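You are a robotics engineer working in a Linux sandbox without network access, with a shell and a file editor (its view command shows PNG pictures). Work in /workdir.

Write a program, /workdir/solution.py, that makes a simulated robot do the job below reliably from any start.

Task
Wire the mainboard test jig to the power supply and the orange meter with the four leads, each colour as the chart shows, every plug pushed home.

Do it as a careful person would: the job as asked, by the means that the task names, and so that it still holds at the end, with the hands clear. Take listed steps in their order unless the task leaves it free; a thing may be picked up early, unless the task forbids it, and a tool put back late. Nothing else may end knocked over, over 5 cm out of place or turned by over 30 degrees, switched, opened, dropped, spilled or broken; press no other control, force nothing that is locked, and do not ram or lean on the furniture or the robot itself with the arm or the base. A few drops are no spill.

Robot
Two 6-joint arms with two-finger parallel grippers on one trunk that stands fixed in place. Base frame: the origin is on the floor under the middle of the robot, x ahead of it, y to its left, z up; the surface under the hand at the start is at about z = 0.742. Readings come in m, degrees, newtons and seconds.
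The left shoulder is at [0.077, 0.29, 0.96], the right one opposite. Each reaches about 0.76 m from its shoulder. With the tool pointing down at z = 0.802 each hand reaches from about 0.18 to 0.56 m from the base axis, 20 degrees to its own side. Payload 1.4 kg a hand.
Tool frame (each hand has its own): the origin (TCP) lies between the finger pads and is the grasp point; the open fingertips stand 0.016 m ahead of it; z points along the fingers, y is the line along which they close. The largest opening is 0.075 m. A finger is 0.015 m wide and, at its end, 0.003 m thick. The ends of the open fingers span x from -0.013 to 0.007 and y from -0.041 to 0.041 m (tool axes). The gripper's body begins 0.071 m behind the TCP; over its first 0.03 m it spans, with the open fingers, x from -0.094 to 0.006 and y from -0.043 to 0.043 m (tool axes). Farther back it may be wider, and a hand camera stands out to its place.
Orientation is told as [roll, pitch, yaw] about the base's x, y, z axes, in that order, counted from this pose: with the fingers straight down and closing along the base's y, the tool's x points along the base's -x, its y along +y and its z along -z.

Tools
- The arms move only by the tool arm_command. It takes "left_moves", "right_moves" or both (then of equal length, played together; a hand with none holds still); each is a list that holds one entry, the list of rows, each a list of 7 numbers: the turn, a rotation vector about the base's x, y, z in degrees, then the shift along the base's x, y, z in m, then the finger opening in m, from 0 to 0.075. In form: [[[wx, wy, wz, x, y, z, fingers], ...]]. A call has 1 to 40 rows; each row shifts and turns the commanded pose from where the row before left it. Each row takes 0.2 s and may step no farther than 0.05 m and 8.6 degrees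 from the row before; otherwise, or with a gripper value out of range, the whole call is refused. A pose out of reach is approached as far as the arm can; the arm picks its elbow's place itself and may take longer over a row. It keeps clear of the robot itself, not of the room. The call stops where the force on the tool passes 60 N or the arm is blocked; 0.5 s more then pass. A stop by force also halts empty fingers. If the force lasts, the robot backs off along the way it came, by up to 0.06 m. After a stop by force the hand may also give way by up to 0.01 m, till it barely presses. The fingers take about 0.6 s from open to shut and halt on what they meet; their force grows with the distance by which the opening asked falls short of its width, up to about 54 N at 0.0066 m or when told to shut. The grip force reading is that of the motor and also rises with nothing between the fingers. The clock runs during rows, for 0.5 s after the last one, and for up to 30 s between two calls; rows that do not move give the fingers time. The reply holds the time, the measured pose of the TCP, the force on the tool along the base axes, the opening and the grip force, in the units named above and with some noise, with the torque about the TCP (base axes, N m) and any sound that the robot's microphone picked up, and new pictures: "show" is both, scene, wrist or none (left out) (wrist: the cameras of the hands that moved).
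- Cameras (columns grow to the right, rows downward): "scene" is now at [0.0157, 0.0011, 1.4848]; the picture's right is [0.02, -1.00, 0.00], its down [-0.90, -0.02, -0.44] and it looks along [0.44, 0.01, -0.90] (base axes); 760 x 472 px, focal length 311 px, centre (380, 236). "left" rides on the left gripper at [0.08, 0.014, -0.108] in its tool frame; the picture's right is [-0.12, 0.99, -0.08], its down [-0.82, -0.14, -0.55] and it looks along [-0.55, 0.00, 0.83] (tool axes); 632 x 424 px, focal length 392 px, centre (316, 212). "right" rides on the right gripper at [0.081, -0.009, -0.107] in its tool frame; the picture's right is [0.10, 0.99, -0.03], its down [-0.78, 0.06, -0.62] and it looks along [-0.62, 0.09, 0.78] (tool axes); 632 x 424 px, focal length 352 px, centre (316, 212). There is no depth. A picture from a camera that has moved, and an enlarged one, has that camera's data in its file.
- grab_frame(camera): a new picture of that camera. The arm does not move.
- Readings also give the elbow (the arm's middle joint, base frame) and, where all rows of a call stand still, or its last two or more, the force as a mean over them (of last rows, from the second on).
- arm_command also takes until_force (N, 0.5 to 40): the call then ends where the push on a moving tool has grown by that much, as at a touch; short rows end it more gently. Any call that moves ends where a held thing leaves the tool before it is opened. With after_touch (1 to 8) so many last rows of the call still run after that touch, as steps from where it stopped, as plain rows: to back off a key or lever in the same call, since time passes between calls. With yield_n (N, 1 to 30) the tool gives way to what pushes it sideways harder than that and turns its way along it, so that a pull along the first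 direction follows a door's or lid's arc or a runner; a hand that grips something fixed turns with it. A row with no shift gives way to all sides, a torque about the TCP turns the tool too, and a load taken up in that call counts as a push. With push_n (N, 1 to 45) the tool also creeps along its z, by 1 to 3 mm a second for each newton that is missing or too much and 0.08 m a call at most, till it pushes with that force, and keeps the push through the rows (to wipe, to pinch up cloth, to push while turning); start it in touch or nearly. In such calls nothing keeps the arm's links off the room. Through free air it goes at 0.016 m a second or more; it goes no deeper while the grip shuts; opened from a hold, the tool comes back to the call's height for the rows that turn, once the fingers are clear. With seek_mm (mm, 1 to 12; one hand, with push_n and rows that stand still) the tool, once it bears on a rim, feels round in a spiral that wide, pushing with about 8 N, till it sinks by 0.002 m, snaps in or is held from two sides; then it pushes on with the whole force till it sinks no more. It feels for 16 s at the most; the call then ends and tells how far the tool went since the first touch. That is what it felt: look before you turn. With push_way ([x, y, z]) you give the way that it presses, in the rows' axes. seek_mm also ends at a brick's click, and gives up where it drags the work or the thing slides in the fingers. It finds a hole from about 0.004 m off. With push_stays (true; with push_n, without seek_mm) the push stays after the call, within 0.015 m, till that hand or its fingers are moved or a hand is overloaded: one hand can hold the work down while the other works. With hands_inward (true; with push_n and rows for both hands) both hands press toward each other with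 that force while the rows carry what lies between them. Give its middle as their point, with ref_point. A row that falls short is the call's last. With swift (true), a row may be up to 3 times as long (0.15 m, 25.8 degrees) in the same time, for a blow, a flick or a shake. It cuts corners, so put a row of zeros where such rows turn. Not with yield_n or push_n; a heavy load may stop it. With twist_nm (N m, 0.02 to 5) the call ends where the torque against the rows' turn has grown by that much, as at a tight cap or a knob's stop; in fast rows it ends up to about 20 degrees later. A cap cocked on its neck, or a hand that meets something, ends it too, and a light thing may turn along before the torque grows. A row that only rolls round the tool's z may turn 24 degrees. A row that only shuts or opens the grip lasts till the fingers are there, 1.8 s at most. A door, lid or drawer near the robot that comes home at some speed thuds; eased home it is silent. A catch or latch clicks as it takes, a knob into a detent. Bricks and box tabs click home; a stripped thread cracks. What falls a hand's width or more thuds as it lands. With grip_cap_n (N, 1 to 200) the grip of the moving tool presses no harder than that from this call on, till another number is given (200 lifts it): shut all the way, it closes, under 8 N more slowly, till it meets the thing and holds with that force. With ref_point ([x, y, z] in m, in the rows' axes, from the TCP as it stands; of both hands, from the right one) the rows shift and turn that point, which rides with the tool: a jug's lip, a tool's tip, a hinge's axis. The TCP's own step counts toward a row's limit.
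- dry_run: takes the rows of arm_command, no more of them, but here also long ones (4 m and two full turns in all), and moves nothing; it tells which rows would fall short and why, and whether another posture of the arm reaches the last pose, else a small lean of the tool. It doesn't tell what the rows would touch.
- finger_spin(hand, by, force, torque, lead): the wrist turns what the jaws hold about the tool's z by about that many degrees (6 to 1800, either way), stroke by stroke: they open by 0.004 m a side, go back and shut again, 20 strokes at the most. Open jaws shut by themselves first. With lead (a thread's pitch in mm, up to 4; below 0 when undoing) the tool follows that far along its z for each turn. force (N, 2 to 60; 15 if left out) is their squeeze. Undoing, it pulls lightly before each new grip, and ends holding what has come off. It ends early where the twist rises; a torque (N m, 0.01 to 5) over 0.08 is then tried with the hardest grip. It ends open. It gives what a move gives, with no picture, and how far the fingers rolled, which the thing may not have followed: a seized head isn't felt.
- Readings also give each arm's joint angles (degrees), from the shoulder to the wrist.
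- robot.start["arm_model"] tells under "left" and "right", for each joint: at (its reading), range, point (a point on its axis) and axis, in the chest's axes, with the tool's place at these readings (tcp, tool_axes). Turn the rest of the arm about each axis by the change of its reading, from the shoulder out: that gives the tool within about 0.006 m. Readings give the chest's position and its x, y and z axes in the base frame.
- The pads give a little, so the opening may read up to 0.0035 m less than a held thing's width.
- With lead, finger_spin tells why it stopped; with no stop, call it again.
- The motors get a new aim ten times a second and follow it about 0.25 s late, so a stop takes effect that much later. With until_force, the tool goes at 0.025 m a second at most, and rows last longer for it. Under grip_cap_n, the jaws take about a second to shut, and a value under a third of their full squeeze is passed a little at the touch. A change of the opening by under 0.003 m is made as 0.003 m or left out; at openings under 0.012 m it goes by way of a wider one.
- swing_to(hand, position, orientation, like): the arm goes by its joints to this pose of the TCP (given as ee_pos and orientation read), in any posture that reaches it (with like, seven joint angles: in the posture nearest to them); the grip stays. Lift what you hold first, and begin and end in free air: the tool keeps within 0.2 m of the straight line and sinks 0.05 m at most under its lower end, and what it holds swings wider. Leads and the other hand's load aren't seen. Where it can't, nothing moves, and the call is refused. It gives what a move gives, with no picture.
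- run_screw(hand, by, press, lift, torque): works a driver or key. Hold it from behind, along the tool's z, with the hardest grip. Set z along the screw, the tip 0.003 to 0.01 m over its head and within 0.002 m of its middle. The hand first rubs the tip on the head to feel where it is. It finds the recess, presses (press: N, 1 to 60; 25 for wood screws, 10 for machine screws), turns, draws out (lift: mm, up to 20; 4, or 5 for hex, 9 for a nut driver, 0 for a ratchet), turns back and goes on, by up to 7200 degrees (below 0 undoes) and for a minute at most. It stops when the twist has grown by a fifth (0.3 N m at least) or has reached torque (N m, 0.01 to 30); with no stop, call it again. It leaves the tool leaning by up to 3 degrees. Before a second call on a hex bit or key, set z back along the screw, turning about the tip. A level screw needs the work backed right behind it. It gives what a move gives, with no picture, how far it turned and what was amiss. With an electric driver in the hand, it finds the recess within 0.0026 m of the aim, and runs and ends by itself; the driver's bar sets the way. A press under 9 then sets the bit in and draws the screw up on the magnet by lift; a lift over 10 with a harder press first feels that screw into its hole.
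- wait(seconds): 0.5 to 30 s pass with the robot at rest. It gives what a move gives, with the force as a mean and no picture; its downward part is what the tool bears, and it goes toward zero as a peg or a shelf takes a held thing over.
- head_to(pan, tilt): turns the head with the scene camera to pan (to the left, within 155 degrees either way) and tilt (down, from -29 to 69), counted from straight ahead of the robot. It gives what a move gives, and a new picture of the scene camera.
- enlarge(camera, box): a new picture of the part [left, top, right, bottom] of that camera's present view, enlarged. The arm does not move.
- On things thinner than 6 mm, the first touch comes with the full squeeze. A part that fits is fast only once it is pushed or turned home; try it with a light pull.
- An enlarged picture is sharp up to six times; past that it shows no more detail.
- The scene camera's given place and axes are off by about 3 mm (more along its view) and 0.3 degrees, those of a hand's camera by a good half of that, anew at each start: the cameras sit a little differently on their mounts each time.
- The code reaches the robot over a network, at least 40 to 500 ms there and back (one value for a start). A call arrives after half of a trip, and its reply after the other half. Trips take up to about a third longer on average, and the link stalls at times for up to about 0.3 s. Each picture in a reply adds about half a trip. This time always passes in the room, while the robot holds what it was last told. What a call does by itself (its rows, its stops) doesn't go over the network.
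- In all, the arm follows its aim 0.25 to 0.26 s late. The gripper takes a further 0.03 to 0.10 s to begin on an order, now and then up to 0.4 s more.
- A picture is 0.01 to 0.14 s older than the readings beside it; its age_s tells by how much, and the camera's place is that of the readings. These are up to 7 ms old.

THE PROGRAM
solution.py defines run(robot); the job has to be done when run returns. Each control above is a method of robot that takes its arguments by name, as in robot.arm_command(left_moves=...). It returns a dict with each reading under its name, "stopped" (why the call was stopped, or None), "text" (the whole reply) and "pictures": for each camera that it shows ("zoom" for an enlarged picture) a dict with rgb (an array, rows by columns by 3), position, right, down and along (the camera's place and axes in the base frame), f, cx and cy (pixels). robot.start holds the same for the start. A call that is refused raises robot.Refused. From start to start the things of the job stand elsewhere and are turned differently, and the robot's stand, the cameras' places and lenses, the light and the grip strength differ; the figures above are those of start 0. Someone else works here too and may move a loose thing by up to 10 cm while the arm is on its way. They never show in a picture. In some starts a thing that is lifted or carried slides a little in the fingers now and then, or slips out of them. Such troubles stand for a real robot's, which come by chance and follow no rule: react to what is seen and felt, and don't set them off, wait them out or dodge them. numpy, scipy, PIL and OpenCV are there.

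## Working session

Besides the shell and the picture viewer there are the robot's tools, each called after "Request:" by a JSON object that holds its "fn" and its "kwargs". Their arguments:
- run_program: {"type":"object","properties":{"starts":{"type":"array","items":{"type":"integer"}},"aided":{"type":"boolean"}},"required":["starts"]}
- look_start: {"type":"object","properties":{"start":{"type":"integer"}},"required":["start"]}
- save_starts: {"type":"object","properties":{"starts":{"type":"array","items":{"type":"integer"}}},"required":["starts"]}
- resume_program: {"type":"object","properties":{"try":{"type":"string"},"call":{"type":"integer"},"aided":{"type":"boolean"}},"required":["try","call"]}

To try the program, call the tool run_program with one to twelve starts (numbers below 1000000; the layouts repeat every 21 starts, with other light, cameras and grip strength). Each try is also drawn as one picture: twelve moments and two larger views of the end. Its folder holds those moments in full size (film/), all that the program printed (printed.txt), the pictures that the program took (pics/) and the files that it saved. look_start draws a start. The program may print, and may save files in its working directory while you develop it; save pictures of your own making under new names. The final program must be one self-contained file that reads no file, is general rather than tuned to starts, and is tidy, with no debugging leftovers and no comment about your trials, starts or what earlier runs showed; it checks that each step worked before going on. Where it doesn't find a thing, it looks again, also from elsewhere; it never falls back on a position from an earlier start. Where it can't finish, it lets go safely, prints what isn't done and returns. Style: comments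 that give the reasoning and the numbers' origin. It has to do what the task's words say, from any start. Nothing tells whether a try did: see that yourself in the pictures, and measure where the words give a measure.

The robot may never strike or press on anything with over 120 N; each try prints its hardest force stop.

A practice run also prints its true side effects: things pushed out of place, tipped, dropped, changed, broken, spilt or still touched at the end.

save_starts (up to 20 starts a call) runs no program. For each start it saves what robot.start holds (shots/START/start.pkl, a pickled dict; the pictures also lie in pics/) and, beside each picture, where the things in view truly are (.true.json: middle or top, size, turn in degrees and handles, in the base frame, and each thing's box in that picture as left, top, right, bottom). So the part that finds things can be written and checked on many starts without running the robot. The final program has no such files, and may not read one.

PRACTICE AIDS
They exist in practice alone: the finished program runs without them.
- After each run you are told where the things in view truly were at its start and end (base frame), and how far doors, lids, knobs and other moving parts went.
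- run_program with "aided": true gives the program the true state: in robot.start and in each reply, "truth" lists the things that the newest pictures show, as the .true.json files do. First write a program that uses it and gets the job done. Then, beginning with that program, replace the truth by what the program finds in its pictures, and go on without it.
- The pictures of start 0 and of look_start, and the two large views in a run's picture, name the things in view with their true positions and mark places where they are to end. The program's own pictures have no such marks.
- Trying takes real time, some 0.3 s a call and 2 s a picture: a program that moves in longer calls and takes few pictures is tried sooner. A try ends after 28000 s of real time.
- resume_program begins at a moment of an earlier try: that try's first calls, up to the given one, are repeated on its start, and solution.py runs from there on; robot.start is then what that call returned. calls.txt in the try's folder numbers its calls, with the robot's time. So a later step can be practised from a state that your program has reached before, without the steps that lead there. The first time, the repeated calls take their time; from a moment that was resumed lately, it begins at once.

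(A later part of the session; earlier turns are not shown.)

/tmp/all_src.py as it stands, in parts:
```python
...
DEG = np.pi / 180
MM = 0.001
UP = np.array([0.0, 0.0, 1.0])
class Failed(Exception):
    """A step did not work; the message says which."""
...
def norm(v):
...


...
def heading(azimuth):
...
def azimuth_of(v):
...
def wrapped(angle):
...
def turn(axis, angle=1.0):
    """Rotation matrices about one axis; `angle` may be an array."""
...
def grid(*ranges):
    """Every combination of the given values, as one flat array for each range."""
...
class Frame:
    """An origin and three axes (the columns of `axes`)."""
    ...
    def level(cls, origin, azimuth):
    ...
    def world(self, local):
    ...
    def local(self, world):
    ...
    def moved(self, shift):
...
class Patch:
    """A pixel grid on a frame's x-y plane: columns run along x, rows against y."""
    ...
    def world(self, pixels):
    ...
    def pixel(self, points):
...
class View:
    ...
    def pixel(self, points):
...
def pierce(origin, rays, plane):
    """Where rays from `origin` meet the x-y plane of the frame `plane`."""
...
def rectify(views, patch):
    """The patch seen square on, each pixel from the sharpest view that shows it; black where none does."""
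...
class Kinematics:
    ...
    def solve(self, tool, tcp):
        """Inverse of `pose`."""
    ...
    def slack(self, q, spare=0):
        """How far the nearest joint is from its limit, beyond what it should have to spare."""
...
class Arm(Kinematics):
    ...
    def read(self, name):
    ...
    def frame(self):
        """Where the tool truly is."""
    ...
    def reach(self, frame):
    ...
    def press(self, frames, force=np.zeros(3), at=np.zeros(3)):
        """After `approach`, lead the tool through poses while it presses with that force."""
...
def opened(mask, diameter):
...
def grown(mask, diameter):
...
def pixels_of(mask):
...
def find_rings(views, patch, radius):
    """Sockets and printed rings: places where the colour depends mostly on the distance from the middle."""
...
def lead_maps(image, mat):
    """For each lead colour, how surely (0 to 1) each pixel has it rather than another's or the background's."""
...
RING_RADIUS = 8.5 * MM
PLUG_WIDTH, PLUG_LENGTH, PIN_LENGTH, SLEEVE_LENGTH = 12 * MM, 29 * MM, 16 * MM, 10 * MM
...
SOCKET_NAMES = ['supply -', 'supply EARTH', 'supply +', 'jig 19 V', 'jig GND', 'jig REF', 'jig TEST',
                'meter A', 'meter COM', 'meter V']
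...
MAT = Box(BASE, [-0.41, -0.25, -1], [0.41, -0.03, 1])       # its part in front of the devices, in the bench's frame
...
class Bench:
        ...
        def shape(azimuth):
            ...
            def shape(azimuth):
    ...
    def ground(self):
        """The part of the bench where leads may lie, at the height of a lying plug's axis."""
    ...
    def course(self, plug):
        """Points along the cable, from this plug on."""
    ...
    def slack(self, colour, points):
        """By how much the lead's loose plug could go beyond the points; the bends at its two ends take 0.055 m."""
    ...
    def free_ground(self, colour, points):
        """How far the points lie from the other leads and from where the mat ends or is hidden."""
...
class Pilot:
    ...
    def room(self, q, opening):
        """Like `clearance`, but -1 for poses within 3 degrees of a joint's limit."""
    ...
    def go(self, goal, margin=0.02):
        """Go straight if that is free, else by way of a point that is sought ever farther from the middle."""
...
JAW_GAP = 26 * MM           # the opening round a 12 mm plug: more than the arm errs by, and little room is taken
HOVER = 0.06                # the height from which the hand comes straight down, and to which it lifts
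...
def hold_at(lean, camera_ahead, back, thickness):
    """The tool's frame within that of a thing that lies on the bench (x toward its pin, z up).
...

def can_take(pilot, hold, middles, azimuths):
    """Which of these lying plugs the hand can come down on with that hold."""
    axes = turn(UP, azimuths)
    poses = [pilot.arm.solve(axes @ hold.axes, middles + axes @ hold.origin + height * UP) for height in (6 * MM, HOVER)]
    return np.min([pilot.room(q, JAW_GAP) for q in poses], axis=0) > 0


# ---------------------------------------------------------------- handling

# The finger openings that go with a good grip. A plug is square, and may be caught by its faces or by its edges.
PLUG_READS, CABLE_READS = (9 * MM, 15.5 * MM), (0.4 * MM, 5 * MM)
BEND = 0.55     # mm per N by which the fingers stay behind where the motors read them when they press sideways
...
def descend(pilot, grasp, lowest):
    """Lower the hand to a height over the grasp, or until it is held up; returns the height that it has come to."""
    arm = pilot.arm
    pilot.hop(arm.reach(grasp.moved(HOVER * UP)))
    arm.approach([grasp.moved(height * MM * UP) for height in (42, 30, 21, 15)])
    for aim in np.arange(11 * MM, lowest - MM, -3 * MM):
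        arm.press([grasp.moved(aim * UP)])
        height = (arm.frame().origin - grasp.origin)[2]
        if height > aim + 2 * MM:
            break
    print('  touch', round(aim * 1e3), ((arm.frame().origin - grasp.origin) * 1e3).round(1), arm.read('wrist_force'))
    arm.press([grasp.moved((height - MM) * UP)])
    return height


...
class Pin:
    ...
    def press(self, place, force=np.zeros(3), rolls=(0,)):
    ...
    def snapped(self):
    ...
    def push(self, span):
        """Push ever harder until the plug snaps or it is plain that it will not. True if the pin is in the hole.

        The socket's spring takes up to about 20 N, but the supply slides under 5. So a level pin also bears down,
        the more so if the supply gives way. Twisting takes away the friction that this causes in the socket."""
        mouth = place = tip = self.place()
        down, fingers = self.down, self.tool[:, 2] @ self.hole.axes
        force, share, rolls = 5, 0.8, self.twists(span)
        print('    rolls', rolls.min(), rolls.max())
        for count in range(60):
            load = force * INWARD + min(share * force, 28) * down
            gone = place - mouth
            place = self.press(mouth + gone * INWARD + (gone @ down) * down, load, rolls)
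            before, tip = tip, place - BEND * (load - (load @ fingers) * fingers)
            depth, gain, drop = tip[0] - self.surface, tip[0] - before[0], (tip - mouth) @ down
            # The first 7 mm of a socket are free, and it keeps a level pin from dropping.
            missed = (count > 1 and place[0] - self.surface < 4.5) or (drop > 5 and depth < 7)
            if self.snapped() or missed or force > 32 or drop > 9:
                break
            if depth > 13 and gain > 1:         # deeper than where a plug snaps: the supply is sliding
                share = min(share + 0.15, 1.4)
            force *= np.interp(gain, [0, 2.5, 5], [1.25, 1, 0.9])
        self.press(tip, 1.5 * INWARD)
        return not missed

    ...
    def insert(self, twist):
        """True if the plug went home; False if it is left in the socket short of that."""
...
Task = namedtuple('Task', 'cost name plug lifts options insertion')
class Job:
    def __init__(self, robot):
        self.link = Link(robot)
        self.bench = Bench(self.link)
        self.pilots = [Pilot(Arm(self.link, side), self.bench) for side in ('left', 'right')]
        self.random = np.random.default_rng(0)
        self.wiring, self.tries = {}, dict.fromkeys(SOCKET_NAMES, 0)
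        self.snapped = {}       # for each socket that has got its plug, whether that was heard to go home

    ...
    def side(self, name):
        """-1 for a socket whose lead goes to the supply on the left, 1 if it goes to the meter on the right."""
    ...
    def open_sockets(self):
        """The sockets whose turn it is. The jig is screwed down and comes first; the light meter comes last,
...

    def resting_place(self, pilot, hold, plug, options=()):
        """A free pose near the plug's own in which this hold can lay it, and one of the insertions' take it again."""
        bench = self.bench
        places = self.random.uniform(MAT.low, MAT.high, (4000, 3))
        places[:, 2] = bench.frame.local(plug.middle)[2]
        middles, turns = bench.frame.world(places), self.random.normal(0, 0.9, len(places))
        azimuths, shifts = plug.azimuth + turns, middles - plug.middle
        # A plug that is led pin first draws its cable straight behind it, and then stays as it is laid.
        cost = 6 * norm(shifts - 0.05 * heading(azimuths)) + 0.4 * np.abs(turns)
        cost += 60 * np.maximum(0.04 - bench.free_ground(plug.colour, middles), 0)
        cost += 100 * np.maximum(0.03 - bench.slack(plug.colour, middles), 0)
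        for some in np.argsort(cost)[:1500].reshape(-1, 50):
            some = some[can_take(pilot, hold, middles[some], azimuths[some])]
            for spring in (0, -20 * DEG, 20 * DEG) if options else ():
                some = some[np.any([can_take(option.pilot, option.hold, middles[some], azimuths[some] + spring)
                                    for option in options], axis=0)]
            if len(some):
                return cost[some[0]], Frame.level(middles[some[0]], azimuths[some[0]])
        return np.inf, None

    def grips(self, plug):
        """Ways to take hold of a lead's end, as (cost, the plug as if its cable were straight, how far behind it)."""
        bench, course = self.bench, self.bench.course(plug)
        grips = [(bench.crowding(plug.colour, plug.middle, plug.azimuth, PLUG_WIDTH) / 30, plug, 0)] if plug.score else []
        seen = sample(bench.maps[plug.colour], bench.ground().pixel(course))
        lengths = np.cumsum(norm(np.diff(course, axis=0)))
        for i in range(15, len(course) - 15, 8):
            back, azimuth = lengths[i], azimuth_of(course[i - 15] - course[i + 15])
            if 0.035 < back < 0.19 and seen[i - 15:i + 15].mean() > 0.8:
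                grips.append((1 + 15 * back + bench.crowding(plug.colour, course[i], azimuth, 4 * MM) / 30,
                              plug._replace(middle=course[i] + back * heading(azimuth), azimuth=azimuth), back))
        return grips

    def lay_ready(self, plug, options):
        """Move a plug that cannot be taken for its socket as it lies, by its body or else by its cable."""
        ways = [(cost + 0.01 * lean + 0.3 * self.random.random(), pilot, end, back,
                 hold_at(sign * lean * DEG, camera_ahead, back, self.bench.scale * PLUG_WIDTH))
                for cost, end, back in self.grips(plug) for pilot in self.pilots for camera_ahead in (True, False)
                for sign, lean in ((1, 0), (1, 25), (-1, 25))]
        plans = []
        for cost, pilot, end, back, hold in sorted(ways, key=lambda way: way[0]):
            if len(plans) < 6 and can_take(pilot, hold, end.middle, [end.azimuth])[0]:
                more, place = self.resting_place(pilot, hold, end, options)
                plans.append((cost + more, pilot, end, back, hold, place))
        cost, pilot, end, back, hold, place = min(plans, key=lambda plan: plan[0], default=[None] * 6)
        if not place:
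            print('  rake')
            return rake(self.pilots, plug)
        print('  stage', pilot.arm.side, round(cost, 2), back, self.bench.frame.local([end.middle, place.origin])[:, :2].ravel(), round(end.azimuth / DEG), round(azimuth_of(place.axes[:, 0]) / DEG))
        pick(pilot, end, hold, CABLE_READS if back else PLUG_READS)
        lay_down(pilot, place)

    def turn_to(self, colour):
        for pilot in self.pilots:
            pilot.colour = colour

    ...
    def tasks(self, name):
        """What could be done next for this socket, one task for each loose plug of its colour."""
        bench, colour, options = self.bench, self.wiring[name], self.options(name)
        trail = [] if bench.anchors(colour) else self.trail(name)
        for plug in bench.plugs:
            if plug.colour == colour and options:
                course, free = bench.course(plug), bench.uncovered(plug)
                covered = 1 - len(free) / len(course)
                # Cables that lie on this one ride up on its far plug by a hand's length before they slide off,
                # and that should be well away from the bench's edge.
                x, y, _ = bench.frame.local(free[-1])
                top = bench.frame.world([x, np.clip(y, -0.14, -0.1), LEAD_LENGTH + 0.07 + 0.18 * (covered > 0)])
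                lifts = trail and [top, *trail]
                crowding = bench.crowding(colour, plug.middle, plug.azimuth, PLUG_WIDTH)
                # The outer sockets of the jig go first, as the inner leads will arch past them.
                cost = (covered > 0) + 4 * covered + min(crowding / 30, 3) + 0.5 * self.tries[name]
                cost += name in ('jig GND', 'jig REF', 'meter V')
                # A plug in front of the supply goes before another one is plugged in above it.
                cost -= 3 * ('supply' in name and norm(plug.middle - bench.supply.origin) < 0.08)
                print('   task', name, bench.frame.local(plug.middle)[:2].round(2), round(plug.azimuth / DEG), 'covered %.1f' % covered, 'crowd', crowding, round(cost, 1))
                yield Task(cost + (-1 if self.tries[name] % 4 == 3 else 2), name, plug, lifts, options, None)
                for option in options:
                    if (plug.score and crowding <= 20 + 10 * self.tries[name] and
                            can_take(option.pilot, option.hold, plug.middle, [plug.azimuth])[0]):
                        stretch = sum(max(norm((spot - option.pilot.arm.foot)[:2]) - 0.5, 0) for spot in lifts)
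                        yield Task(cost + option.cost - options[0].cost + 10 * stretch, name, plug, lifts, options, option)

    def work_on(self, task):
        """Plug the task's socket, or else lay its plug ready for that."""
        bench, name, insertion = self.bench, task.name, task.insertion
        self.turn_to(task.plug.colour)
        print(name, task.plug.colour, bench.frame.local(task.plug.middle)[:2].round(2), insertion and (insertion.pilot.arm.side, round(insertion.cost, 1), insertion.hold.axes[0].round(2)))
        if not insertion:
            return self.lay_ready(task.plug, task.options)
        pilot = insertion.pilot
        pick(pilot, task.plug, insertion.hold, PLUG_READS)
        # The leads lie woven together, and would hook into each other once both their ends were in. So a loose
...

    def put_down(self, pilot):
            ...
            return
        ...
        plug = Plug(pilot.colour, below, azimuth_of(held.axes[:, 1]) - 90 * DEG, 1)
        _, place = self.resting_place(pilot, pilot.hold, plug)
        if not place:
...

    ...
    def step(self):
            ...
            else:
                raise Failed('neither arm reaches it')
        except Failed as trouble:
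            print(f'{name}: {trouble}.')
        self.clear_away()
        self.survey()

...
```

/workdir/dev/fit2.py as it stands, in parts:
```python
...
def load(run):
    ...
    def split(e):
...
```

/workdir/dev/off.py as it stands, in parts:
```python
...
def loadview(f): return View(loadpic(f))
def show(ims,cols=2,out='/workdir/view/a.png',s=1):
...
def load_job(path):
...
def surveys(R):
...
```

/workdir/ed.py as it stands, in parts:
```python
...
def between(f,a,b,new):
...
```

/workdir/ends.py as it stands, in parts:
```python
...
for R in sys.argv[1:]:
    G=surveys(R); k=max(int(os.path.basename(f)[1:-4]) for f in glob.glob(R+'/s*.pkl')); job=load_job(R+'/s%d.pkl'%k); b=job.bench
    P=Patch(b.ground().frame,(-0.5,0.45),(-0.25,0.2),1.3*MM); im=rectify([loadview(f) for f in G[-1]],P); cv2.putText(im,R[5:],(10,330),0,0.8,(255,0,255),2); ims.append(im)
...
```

View /workdir/view/a.png

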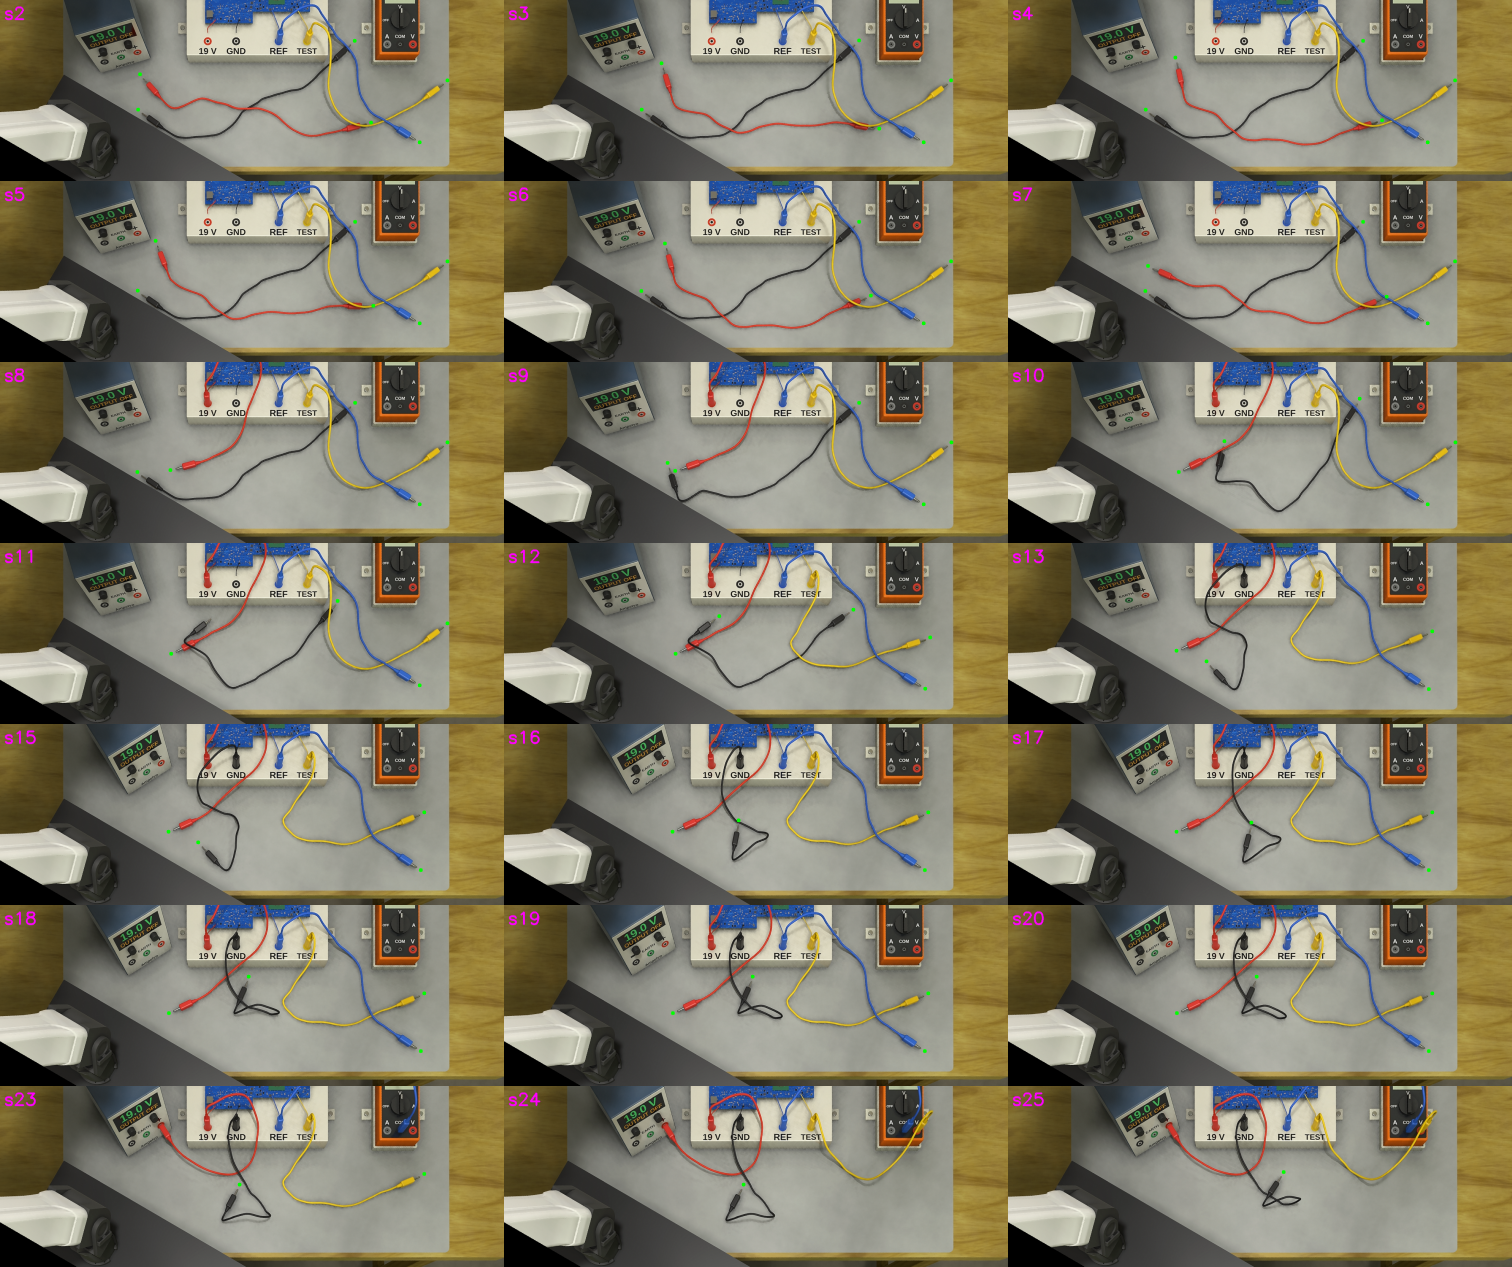

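```bash
cd /workdir && grep -B6 -A1 -E "grip 0.02|grip 0.0 " runs/051_start{50,26,24,22,31}/printed.txt | grep -v task | cut -c1-190 | sed 's/runs.051_//; s/.printed.txt//'; W=330 python3 ins.py runs/051_start50 | grep -A3 "supply + red.*left" | cut -c1-700;  W=900 python3 ins.py runs/051_start26 | sed -n 8,40p | cut -c1-900
```

```text
start50-KEPT s18 at call 877 t 0 cpu 138
start50-supply + red [-0.15 -0.11] None
start50-  stage left 2.65 0.06523803395592198 [-0.1404 -0.1204 -0.1761 -0.0765] 162 100
start50-  touch 5 [ 1.2 -0.8  7.9] [-1.4, -0.1, 11.4]
start50:  grip 0.0256 [ 1.2 -0.8  8.2] [-3.1, 0.1, 9.1]
start50-supply +: the fingers stayed 25.6 mm apart and did not get the red lead.
start50-KEPT s19 at call 899 t 0 cpu 143
start50-supply + red [-0.15 -0.11] None
start50-  stage left 2.88 0.06524784980652482 [-0.1404 -0.1204 -0.1963 -0.0867] 162 88
start50-  touch 5 [ 1.4 -0.4  7.3] [-2.1, 0.4, 8.7]
start50:  grip 0.0256 [ 1.6 -0.   7.5] [-0.7, -0.8, 7.8]
start50-supply +: the fingers stayed 25.6 mm apart and did not get the red lead.
--
start50-    press [13.1 -0.7 -0.7] 1.5 0 [14.8  0.  -1.4] [ 1. -2.  3.]
start50-KEPT s21 at call 1000 t 0 cpu 154
start50-supply - black [-0.04 -0.11] None
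start50-  stage left 1.76 0 [-0.0367 -0.1108  0.0182 -0.0855] 3 -5
start50-  touch -1 [ 0.1 -0.1  1.9] [-1.4, 1.3, 11.7]
start50:  grip 0.0 [ 0.5 -4.8  2.7] [2.5, -2.5, 8.5]
start50-supply -: the fingers stayed 0.0 mm apart and did not get the black lead.
--
start26-  grip 0.0101 [-2.8  0.9  2.5] [-2.4, 1.7, 7.1]
start26-  touch 2 [0.1 0.3 2.6] [-1.3, -0.2, 4.8]
start26-KEPT s12 at call 649 t 0 cpu 94
start26-supply - black [-0.16 -0.19] ('right', 0.5, array([-0.64,  0.  ,  0.77]))
start26-  touch 5 [0.7 2.  7.6] [0.5, -0.3, 1.6]
start26:  grip 0.0262 [0.5 2.1 7.8] [-0.5, -0.2, 0.3]
start26-supply -: the fingers stayed 26.2 mm apart and did not get the black lead.
start26-KEPT s13 at call 670 t 0 cpu 97
start26-supply - black [-0.16 -0.19] ('right', 0.5, array([-0.64,  0.  ,  0.77]))
start26-  touch 5 [0.4 1.7 7.1] [0.4, 0.3, 0.9]
start26:  grip 0.0262 [0.3 1.8 7.5] [0.4, 0.2, 0.7]
start26-supply -: the fingers stayed 26.2 mm apart and did not get the black lead.
 <s20@921> supply + red [-0.15 -0.11] ('left', 1.6, ([0.96, 0.  , 0.29]))
   g10.8 r0.84[0.1 0.7 0.3]      |t -4 -3 -1 1 2 2 |s(0) 1.2 1.2 1.7 2.1 1.9 1.9 2.1 3.6 4.1 5.6 |p(-0.2,-0.3) 5 4 4 |uF0/7 1 |t -25 -4 -2 0 1 2 2 |s(-1) 1.7 1.7 1.6 3.0 4.3 |p(-0.4,-1.2) 5 8 11 13 16 |uF0/6 15
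 <s21@1000> supply - black [-0.04 -0.11] None
  stage left 1.76 0 [-0.0367 -0.1108  0.0182 -0.0855] 3 -5
 r0.89[ 0.2 -0.9 -0.7]      |t -4 -2 0 1 1 |s(1) 1.2 1.2 1.6 1.6 1.6 2.4 3.6 5.7 |p(-0.5,-0.3) 10 14 17 |uF5/4 16
 <s3@272> jig 19 V red [ 0.21 -0.1 ] None
  stage right 8.86 0 [ 0.214  -0.0987  0.148  -0.1525] 45 112
   g10.1 <s4@309> jig 19 V red [ 0.19 -0.08] None
  stage right 0.74 0 [ 0.1946 -0.0822  0.1327 -0.2067] 113 120
   g10.1 <s5@347> jig 19 V red [ 0.13 -0.21] None
  stage right 0.21 0 [ 0.1335 -0.2086  0.0878 -0.2101] 132 132
   g10.1 <s6@385> jig 19 V red [ 0.09 -0.21] None
  stage right 0.31 0 [ 0.0902 -0.2125  0.0411 -0.2045] 135 136
   g10.1 <s7@423> jig 19 V red [ 0.04 -0.21] None
  stage right 0.63 0 [ 0.0433 -0.2063 -0.0123 -0.2061] 138 113
   g10.5 <s8@461> jig 19 V red [-0.01 -0.21] ('left', 0.6, ([0.87, 0.  , 0.48]))
   g10.1  [478] heard thud stopped None
 r0.86[-0.6 -1. -1. ]      |t -4 -3 -2 -2 |s(1) -2.3 -2.2 -2.0 -1.6 -1.6 -0.5 1.0 |p(-0.2,-1.3) 5 8 11 13 |uF2/5 12
 <s9@518> supply + red [-0.34 -0.16] None
  stage left 0.61 0 [-0.34   -0.1558 -0.363  -0.2052] 109 90
   g10.1 <s10@556> supply + red [-0.36 -0.2 ] ('left', 0.1, ([-0.64,  0.  ,  0.77]))
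   g10.1 r0.85[-0.1 -2.2 -2.3]      |t -4 -2 -0 2 4 6 6 6 |s(-1) 6.6 6.6 6.7 6.5 7.2 8.5 |p(-0.8,-2.8) 12 14 16 18 20 |uF8/5 20
 <s11@612> supply - black [-0.11 -0.18] None
  stage left 1.19 0 [-0.1082 -0.1777 -0.1602 -0.1868] 90 104
   g10.1 <s12@649> supply - black [-0.16 -0.19] ('right', 0.5, ([-0.64,  0.  ,  0.77]))
   g26.2supply -: the fingers stayed 26.2 mm apart and did not get the black lead.
 <s13@670> supply - black [-0.16 -0.19] ('right', 0.5, ([-0.64,  0.  ,  0.77]))
   g26.2supply -: the fingers stayed 26.2 mm apart and did not get the black lead.
 <s14@691> supply - black [-0.16 -0.19] None
  stage left 0.32 0 [-0.1602 -0.1874 -0.2145 -0.1841] 103 90
   g10.1 <s15@728> supply - black [-0.22 -0.18] ('right', 0.5, ([-0.64,  0.  ,  0.77]))
   g10.1 r0.82[ 0.7 -2.1 -0.7]      |t -4 -2 -0 0 2 3 |s(2) 4.0 4.0 3.8 3.6 3.7 3.4 3.9 5.0 6.4 |p(0.1,0.7) 10 14 18 |uF1/4 18
 <s16@782> meter COM blue [ 0.34 -0.19] ('right', 0.3, ([0.87, 0.  , 0.48]))
   g10.1 r0.73[ 0.5 -1.1 -0.4]      |t -4 -2 -0 3 3 4 4 |s(1) 3.6 3.6 4.1 4.4 4.3 4.4 5.1 6.6 8.5 |p(1.6,-0.2) 12 15 18 20 |uF11/5 19
 <s17@839> meter V yellow [ 0.14 -0.15] ('right', 0.6, ([-0.64,  0.  ,  0.77]))
   g10.1 r0.87[-0.7 -1.7 -0.7]      |t -4 -0 1 2 2 2 |s(0) 2.0 2.0 2.0 1.8 1.8 1.9 2.0 2.2 2.2 6.0 8.7 8.8 |p(-0.7,2.9) 14 17 |uF6/4 16
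 <s18@896> All eight plugs are home.
```

```bash
cd /workdir && python3 - <<'EOF'
import sys; sys.path.insert(0,'/workdir'); from ed import *
between('h_hold','def can_take',None,'''def can_take(pilot, hold, middles, azimuths):
    """Which of these lying plugs the hand can come down on with that hold."""
    axes, able = turn(UP, azimuths), np.ones(len(azimuths), bool)
    for height in (6 * MM, HOVER):
        if able.any():
            q = pilot.arm.solve(axes[able] @ hold.axes, (middles + axes @ hold.origin)[able] + height * UP)
            able[able] = pilot.room(q, JAW_GAP) > 0
    return able


''')
between('j_job','    def resting_place','    def grips','''    def resting_places(self, plug, options=()):
        """Poses on the mat round a plug, as middles and azimuths, and the cost of its lying there.

        A plug springs back by about 0.02 m and 25 degrees when it is let go. So it is not enough that one of
        the insertions can take it as it is laid: the poses round that one have to do too."""
        bench = self.bench
        x, _, z = bench.frame.local(plug.middle)
        starts = np.maximum(MAT.low[:2], [x - 0.3, -1]) + self.random.uniform(0, 0.025, 2)
        ranges = (np.arange(starts[0], min(x + 0.3, MAT.high[0]), 0.025), np.arange(starts[1], MAT.high[1], 0.025),
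                  plug.azimuth + np.arange(0, 360, 20) * DEG)
        xs, ys, azimuths = grid(*ranges)
        middles, ready = bench.frame.world(np.c_[xs, ys, z + 0 * xs]), np.zeros(len(xs), bool)
        for option in options:
            ready[~ready] = can_take(option.pilot, option.hold, middles[~ready], azimuths[~ready])
        costs = 60 * np.maximum(0.04 - bench.free_ground(plug.colour, middles), 0)
        costs += 100 * np.maximum(0.03 - bench.slack(plug.colour, middles), 0)
        # The wider blur leads toward good poses that one move does not reach.
        for weight, blur in ((6, [0.8, 0.8, 1.25]), (3, [4, 1, 3])):
            chance = ndimage.gaussian_filter(ready.reshape([len(values) for values in ranges]) * 1.0, blur,
                                             mode=['constant', 'constant', 'wrap'])
            costs += weight * (1 - chance.ravel())
        return middles, azimuths, costs

    @staticmethod
    def choose_place(pilot, hold, plug, places):
        """The cost and the pose of the best of the resting places in which this hold can lay the plug."""
        middles, azimuths, costs = places
        # A plug that is led pin first draws its cable straight behind it, and then stays as it is laid.
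        costs = costs + 6 * norm(middles - plug.middle - 0.05 * heading(azimuths))
        costs += 0.4 * wrapped(azimuths - plug.azimuth) ** 2
        for some in np.array_split(np.argsort(costs), 20)[:12]:
            some = some[can_take(pilot, hold, middles[some], azimuths[some])]
            if len(some):
                return costs[some[0]], Frame.level(middles[some[0]], azimuths[some[0]])
        return np.inf, None

''')
between('j_job','    def lay_ready','    def turn_to','''    def lay_ready(self, plug, options, whim):
        """Move a plug that cannot be taken for its socket as it lies, by its body or else by its cable."""
        ways = [(cost + 0.01 * abs(lean) + whim * self.random.random(), pilot, end, back,
                 hold_at(lean * DEG, camera_ahead, back, self.bench.scale * PLUG_WIDTH))
                for cost, end, back in self.grips(plug)
                for pilot, camera_ahead, lean in itertools.product(self.pilots, (True, False), (0, 25, -25))]
        places, plans = self.resting_places(plug, options), []
        for cost, pilot, end, back, hold in sorted(ways, key=lambda way: way[0]):
            if len(plans) < 8 and can_take(pilot, hold, end.middle, [end.azimuth])[0]:
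                more, place = self.choose_place(pilot, hold, end, places)
                plans.append((cost + more, pilot, end, back, hold, place))
        cost, pilot, end, back, hold, place = min(plans, key=lambda plan: plan[0], default=[None] * 6)
        if not place:
            print('  rake')
            return rake(self.pilots, plug)
        print('  stage', pilot.arm.side, round(cost, 2), round(back, 3), self.bench.frame.local([end.middle, place.origin])[:, :2].ravel().round(3), round(end.azimuth / DEG), round(azimuth_of(place.axes[:, 0]) / DEG))
        pick(pilot, end, hold, CABLE_READS if back else PLUG_READS)
        lay_down(pilot, place)

''')
between('j_job','''                yield Task(cost + (-1 if''','    def work_on','''                # An arm that has to stretch beyond 0.5 m cannot hold a lead up as high as it should.
                extras = np.array([option.cost + sum(10 * max(norm((spot - option.pilot.arm.foot)[:2]) - 0.5, 0)
                                                     for spot in lifts) for option in options])
                good = [option._replace(cost=extra) for option, extra in zip(options, extras - extras.min())
                        if extra < 2]
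                # Where it has failed twice running, the plug had better lie somewhere else.
                yield Task(cost + (-1 if self.failures[name] % 3 == 2 else 2), name, plug, lifts, good, None)
                for option in good:
                    if (plug.score and crowding <= 20 + 10 * self.tries[name] and
                            can_take(option.pilot, option.hold, plug.middle, [plug.azimuth])[0]):
                        extra = self.random.uniform(0, 2) if self.failures[name] else option.cost
                        yield Task(cost + (option.cost + extra) / 2, name, plug, lifts, good, option)

''')
sub('j_job',"return self.lay_ready(task.plug, task.options)","return self.lay_ready(task.plug, task.options, whim=0.3 + min(self.failures[name], 3))")
sub('j_job',"_, place = self.resting_place(pilot, pilot.hold, plug)","_, place = self.choose_place(pilot, pilot.hold, plug, self.resting_places(plug))")
sub('j_job','''        self.snapped = {} ''','''        self.failures = dict.fromkeys(SOCKET_NAMES, 0)      # how many of the latest tries in a row have gone wrong
        self.snapped = {} ''')
sub('j_job','''                raise Failed('neither arm reaches it')
        except Failed as trouble:
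''','''                raise Failed('neither arm reaches it')
            self.failures[name] = 0
        except Failed as trouble:
            self.failures[name] += 1
''')
sub('j_job',"cost += name in ('jig GND', 'jig REF', 'meter V')","cost += {'jig GND': 1, 'jig REF': 1, 'meter V': 3}.get(name, 0)")
sub('j_job',"# The outer sockets of the jig go first, as the inner leads will arch past them.","# Of two sockets, the one goes first that the other's lead will arch over.")
between('i_skill','''    for aim in np.arange(11 * MM''',"    print('  touch'",'''    height = np.inf
    for aim in np.arange(11 * MM, lowest - MM, -3 * MM):
        arm.press([grasp.moved(aim * UP)])
        before, height = height, (arm.frame().origin - grasp.origin)[2]
        # Higher up than the bench can be, a hand that only lags is more likely held by a joint's friction.
        if height > aim + 2 * MM and (height < 4 * MM or before - height < MM):
            break
''')
sub('i_skill',"if self.snapped() or missed or force > 32 or drop > 9:","""felt = -self.hole.axes[:, 0] @ self.arm.read('wrist_force')
            if self.snapped() or missed or force > 32 or felt > 45 or drop > 9:""")
EOF
cat > t10.py <<'EOF'
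exec(open('/workdir/dev/off.py').read())
def upgrade(job,R):
    for p,e in zip(job.pilots,pickle.load(open('/tmp/err_%s.pkl'%R[5:],'rb'))):
        if len(p.arm.error)<24: p.arm.error=np.r_[p.arm.error,np.zeros(6)]; p.arm.limits[2,0]=18*DEG
    if not hasattr(job,'failures'): job.failures=dict.fromkeys(SOCKET_NAMES,0)
def pick(*a): pass
def lay_down(*a): pass
def rake(*a): pass
R=sys.argv[1]
for k in sys.argv[2].split(','):
    job=load_job(R+'/s%s.pkl'%k); upgrade(job,R); t=time.time()
    import io,contextlib
    with contextlib.redirect_stdout(io.StringIO()): task=min((t for n in job.open_sockets() for t in job.tasks(n)),key=lambda t:t.cost)
    print(k,task.name,task.insertion is not None,[(o.pilot.arm.side[0],round(float(o.cost),1),o.hold.axes[0,::2].round(1).tolist()) for o in task.options],round(time.time()-t))
    if not task.insertion: job.turn_to(task.plug.colour); job.lay_ready(task.plug,task.options,0.3); print(round(time.time()-t))
EOF
python3 t10.py runs/051_start50 2,3,8,9,15,16,18; python3 t10.py runs/051_start26 3,4
```

```text
2 jig 19 V False [('l', 0.0, [-0.6, 0.8]), ('l', 0.3, [0.9, 0.5]), ('l', 0.6, [-0.8, 0.6])] 3
  stage left 5.66 0.068 [-0.233 -0.137 -0.028 -0.203] 129 170
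5
3 jig 19 V False [('r', 1.9, [0.9, 0.5]), ('l', 0.0, [-0.6, 0.8]), ('l', 0.3, [0.9, 0.5]), ('l', 0.6, [-0.8, 0.6])] 3
  stage left 5.43 0.053 [-0.214 -0.082 -0.022 -0.078] 72 67
5
8 jig GND False [('r', 0.3, [0.9, 0.5]), ('l', 0.0, [-0.6, 0.8]), ('l', 0.1, [0.9, 0.5]), ('l', 0.6, [-0.8, 0.6])] 2
  stage left 6.07 0.103 [-0.228 -0.193 -0.08  -0.192] 123 145
4
9 jig GND False [('r', 0.3, [0.9, 0.5]), ('l', 0.0, [-0.6, 0.8]), ('l', 0.1, [0.9, 0.5]), ('l', 0.6, [-0.8, 0.6])] 2
  stage left 4.79 0.059 [-0.206 -0.21  -0.039 -0.185] 142 147
3
15 supply - False [('l', 0.0, [1.0, 0.2]), ('l', 0.1, [1.0, 0.3]), ('l', 0.5, [1.0, 0.1]), ('l', 0.7, [0.9, 0.4]), ('r', 1.4, [-0.6, 0.8])] 2
  stage left 1.93 0 [-0.096 -0.179 -0.043 -0.121] 72 92
5
16 supply - False [('l', 0.0, [1.0, 0.2]), ('l', 0.1, [1.0, 0.3]), ('l', 0.5, [1.0, 0.1]), ('l', 0.7, [0.9, 0.4]), ('r', 1.4, [-0.6, 0.8])] 2
  stage left 1.82 0 [-0.053 -0.142 -0.006 -0.106] 20 60
5
18 supply + False [('r', 0.0, [-0.6, 0.8]), ('l', 0.5, [-0.6, 0.8])] 2
  stage left 5.42 0.065 [-0.14  -0.12  -0.015 -0.161] 162 106
3
3 jig 19 V False [('l', 0.0, [0.9, 0.5]), ('l', 0.5, [-0.6, 0.8])] 2
  stage right 10.68 0 [ 0.214 -0.099  0.007 -0.108] 45 25
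3
4 jig 19 V False [('l', 0.0, [0.9, 0.5]), ('l', 0.5, [-0.6, 0.8])] 2
  stage right 3.33 0 [ 0.195 -0.082  0.006 -0.106] 113 33
3
```

```bash
cd /workdir && python3 - <<'EOF'
import sys; sys.path.insert(0,'/workdir'); from ed import *
sub('j_job','''        # The wider blur''','''        for point in bench.course(plug)[200::10]:       # the cable's far part, which will stay where it lies
            costs += 8 * np.maximum(0.035 - norm(middles - point), 0)
        # The wider blur''')
sub('j_job','''        costs = costs + 6 * norm(middles - plug.middle - 0.05 * heading(azimuths))
''','''        shifts = middles - plug.middle - 0.05 * heading(azimuths)
        costs = costs + 6 * norm(shifts) - 6 * np.minimum((shifts * heading(azimuths)).sum(1), 0)
''')
EOF
python3 t10.py runs/051_start50 2,8,9,15,18 | grep stage
cat > t11.py <<'EOF'
exec(open('/workdir/dev/off.py').read())
out=[]
for R in sys.argv[1:]:
    log=pickle.load(open(R+'/log.pkl','rb')); job=load_job(R+'/s0.pkl'); b=job.bench; arms=[p.arm for p in job.pilots]
    for a in arms: a.error=np.r_[a.error,np.zeros(6)][:24]
    fs=sorted(glob.glob(R+'/pics/*.png'),key=lambda f:int(os.path.basename(f).split('_')[0]))[3:]
    ix=[i for i,l in enumerate(log) if i and l[2].get('pictures')]; n=0
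    for f,i in zip(fs,ix):
        if log[i][0]=='enlarge' and log[i][1]['camera']!='scene':
            n+=1
            if n<=4: continue
            arm=arms[int(log[i][1]['camera']=='right')]; k=i
            while 'left_ee_pos' not in log[k][2]: k-=1
            arm.link.readings=log[k][2]; v=loadview(f); v.frame=arm.frame()@arm.mount
            name=min(b.sockets,key=lambda n:norm(v.pixel(b.sockets[n].panel.origin)-np.array(v.rgb.shape[1::-1])/2))
            r=find_rings([v],Patch(b.sockets[name].panel,(-0.015,0.015),(-0.015,0.015),0.4*MM),b.scale*RING_RADIUS)
            F=Frame(r[0].point if r else b.sockets[name].panel.origin,b.sockets[name].panel.axes)
            out.append((R[-2:],name,job.wiring.get(name),b.sockets[name].colour,b.mat,rectify([v],Patch(F,(-0.02,0.02),(-0.02,0.02),0.4*MM))))
pickle.dump(out,open('/tmp/socks.pkl','wb'))
show([o[-1] for o in out],14)
EOF
python3 t11.py runs/051_start{22,24,25,26,27,30,31,50} runs/048*
```

```text
  stage left 6.09 0.103 [-0.229 -0.153 -0.028 -0.203] 143 -150
  stage left 7.23 0.103 [-0.228 -0.193 -0.08  -0.192] 123 145
  stage left 6.05 0.059 [-0.206 -0.21  -0.089 -0.185] 142 147
  stage left 2.35 0 [-0.096 -0.179 -0.043 -0.121] 72 92
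  stage left 6.1 0.065 [-0.14  -0.12  -0.115 -0.111] 162 106
```

View /workdir/view/a.png

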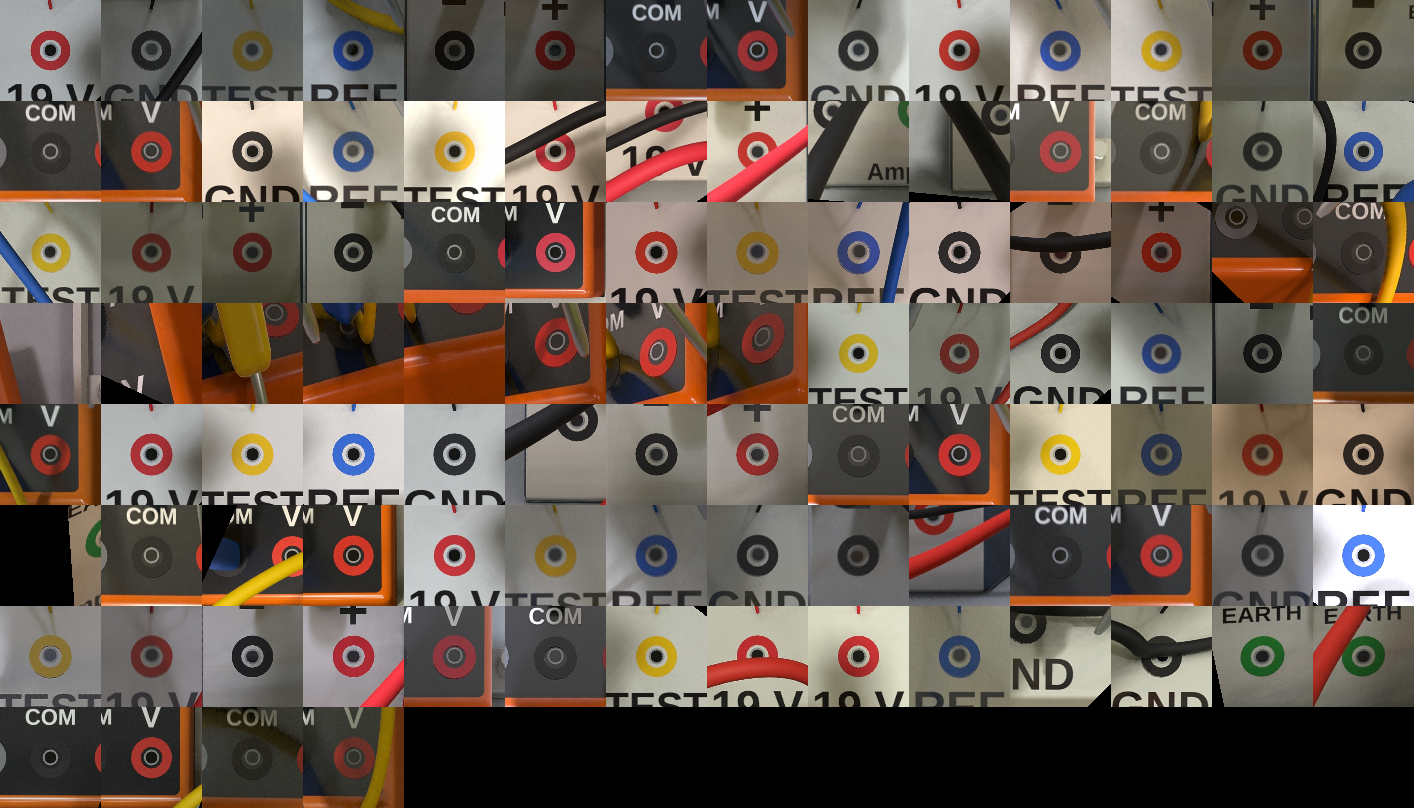

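```bash
cd /workdir && cat > t12.py <<'EOF'
exec(open('/workdir/dev/off.py').read())
ims=[]
for R in sys.argv[1:]:
    G=surveys(R); n=len(glob.glob(R+'/s*.pkl')); G=G[-n:]; first=None
    for k in range(n):
        job=load_job(R+'/s%d.pkl'%k); b=job.bench
        names=[x for x in job.wiring if x not in b.wired and 'supply' not in x]
        if not names: continue
        P=Patch(b.ground().frame,(-0.2,0.45),(-0.06,0.1),0.8*MM); im=rectify([loadview(f) for f in G[k]],P); M={c:m>0.5 for c,m in lead_maps(im,b.mat).items()}
        first=first or {c:grown(m,5) for c,m in M.items()}
        for name in names:
            axis=P.pixel(pierce(b.eye,b.sockets[name].panel.world(np.outer(np.linspace(0,0.02,6),UP))-b.eye,P.frame))
            for c in M:
                px=pixels_of(opened(M[c]&~first[c],3))
                if not len(px): continue
                d=norm(px[:,None]-axis).min(1)*0.8; a=(d<8).sum()
                if a>3:
                    x,y=np.int32(axis[0]); crop=cv2.resize(im[y-45:y+45,x-45:x+45],None,fx=2,fy=2); cv2.putText(crop,'%s s%d %s %d'%(R[-2:],k,c[:3],a),(2,14),0,0.55,(255,0,255),2); ims.append(crop)
show(ims,8); print(len(ims))
EOF
python3 t12.py runs/051_start{22,24,25,26,27,30,31,50} runs/048*
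```

```text
41
```

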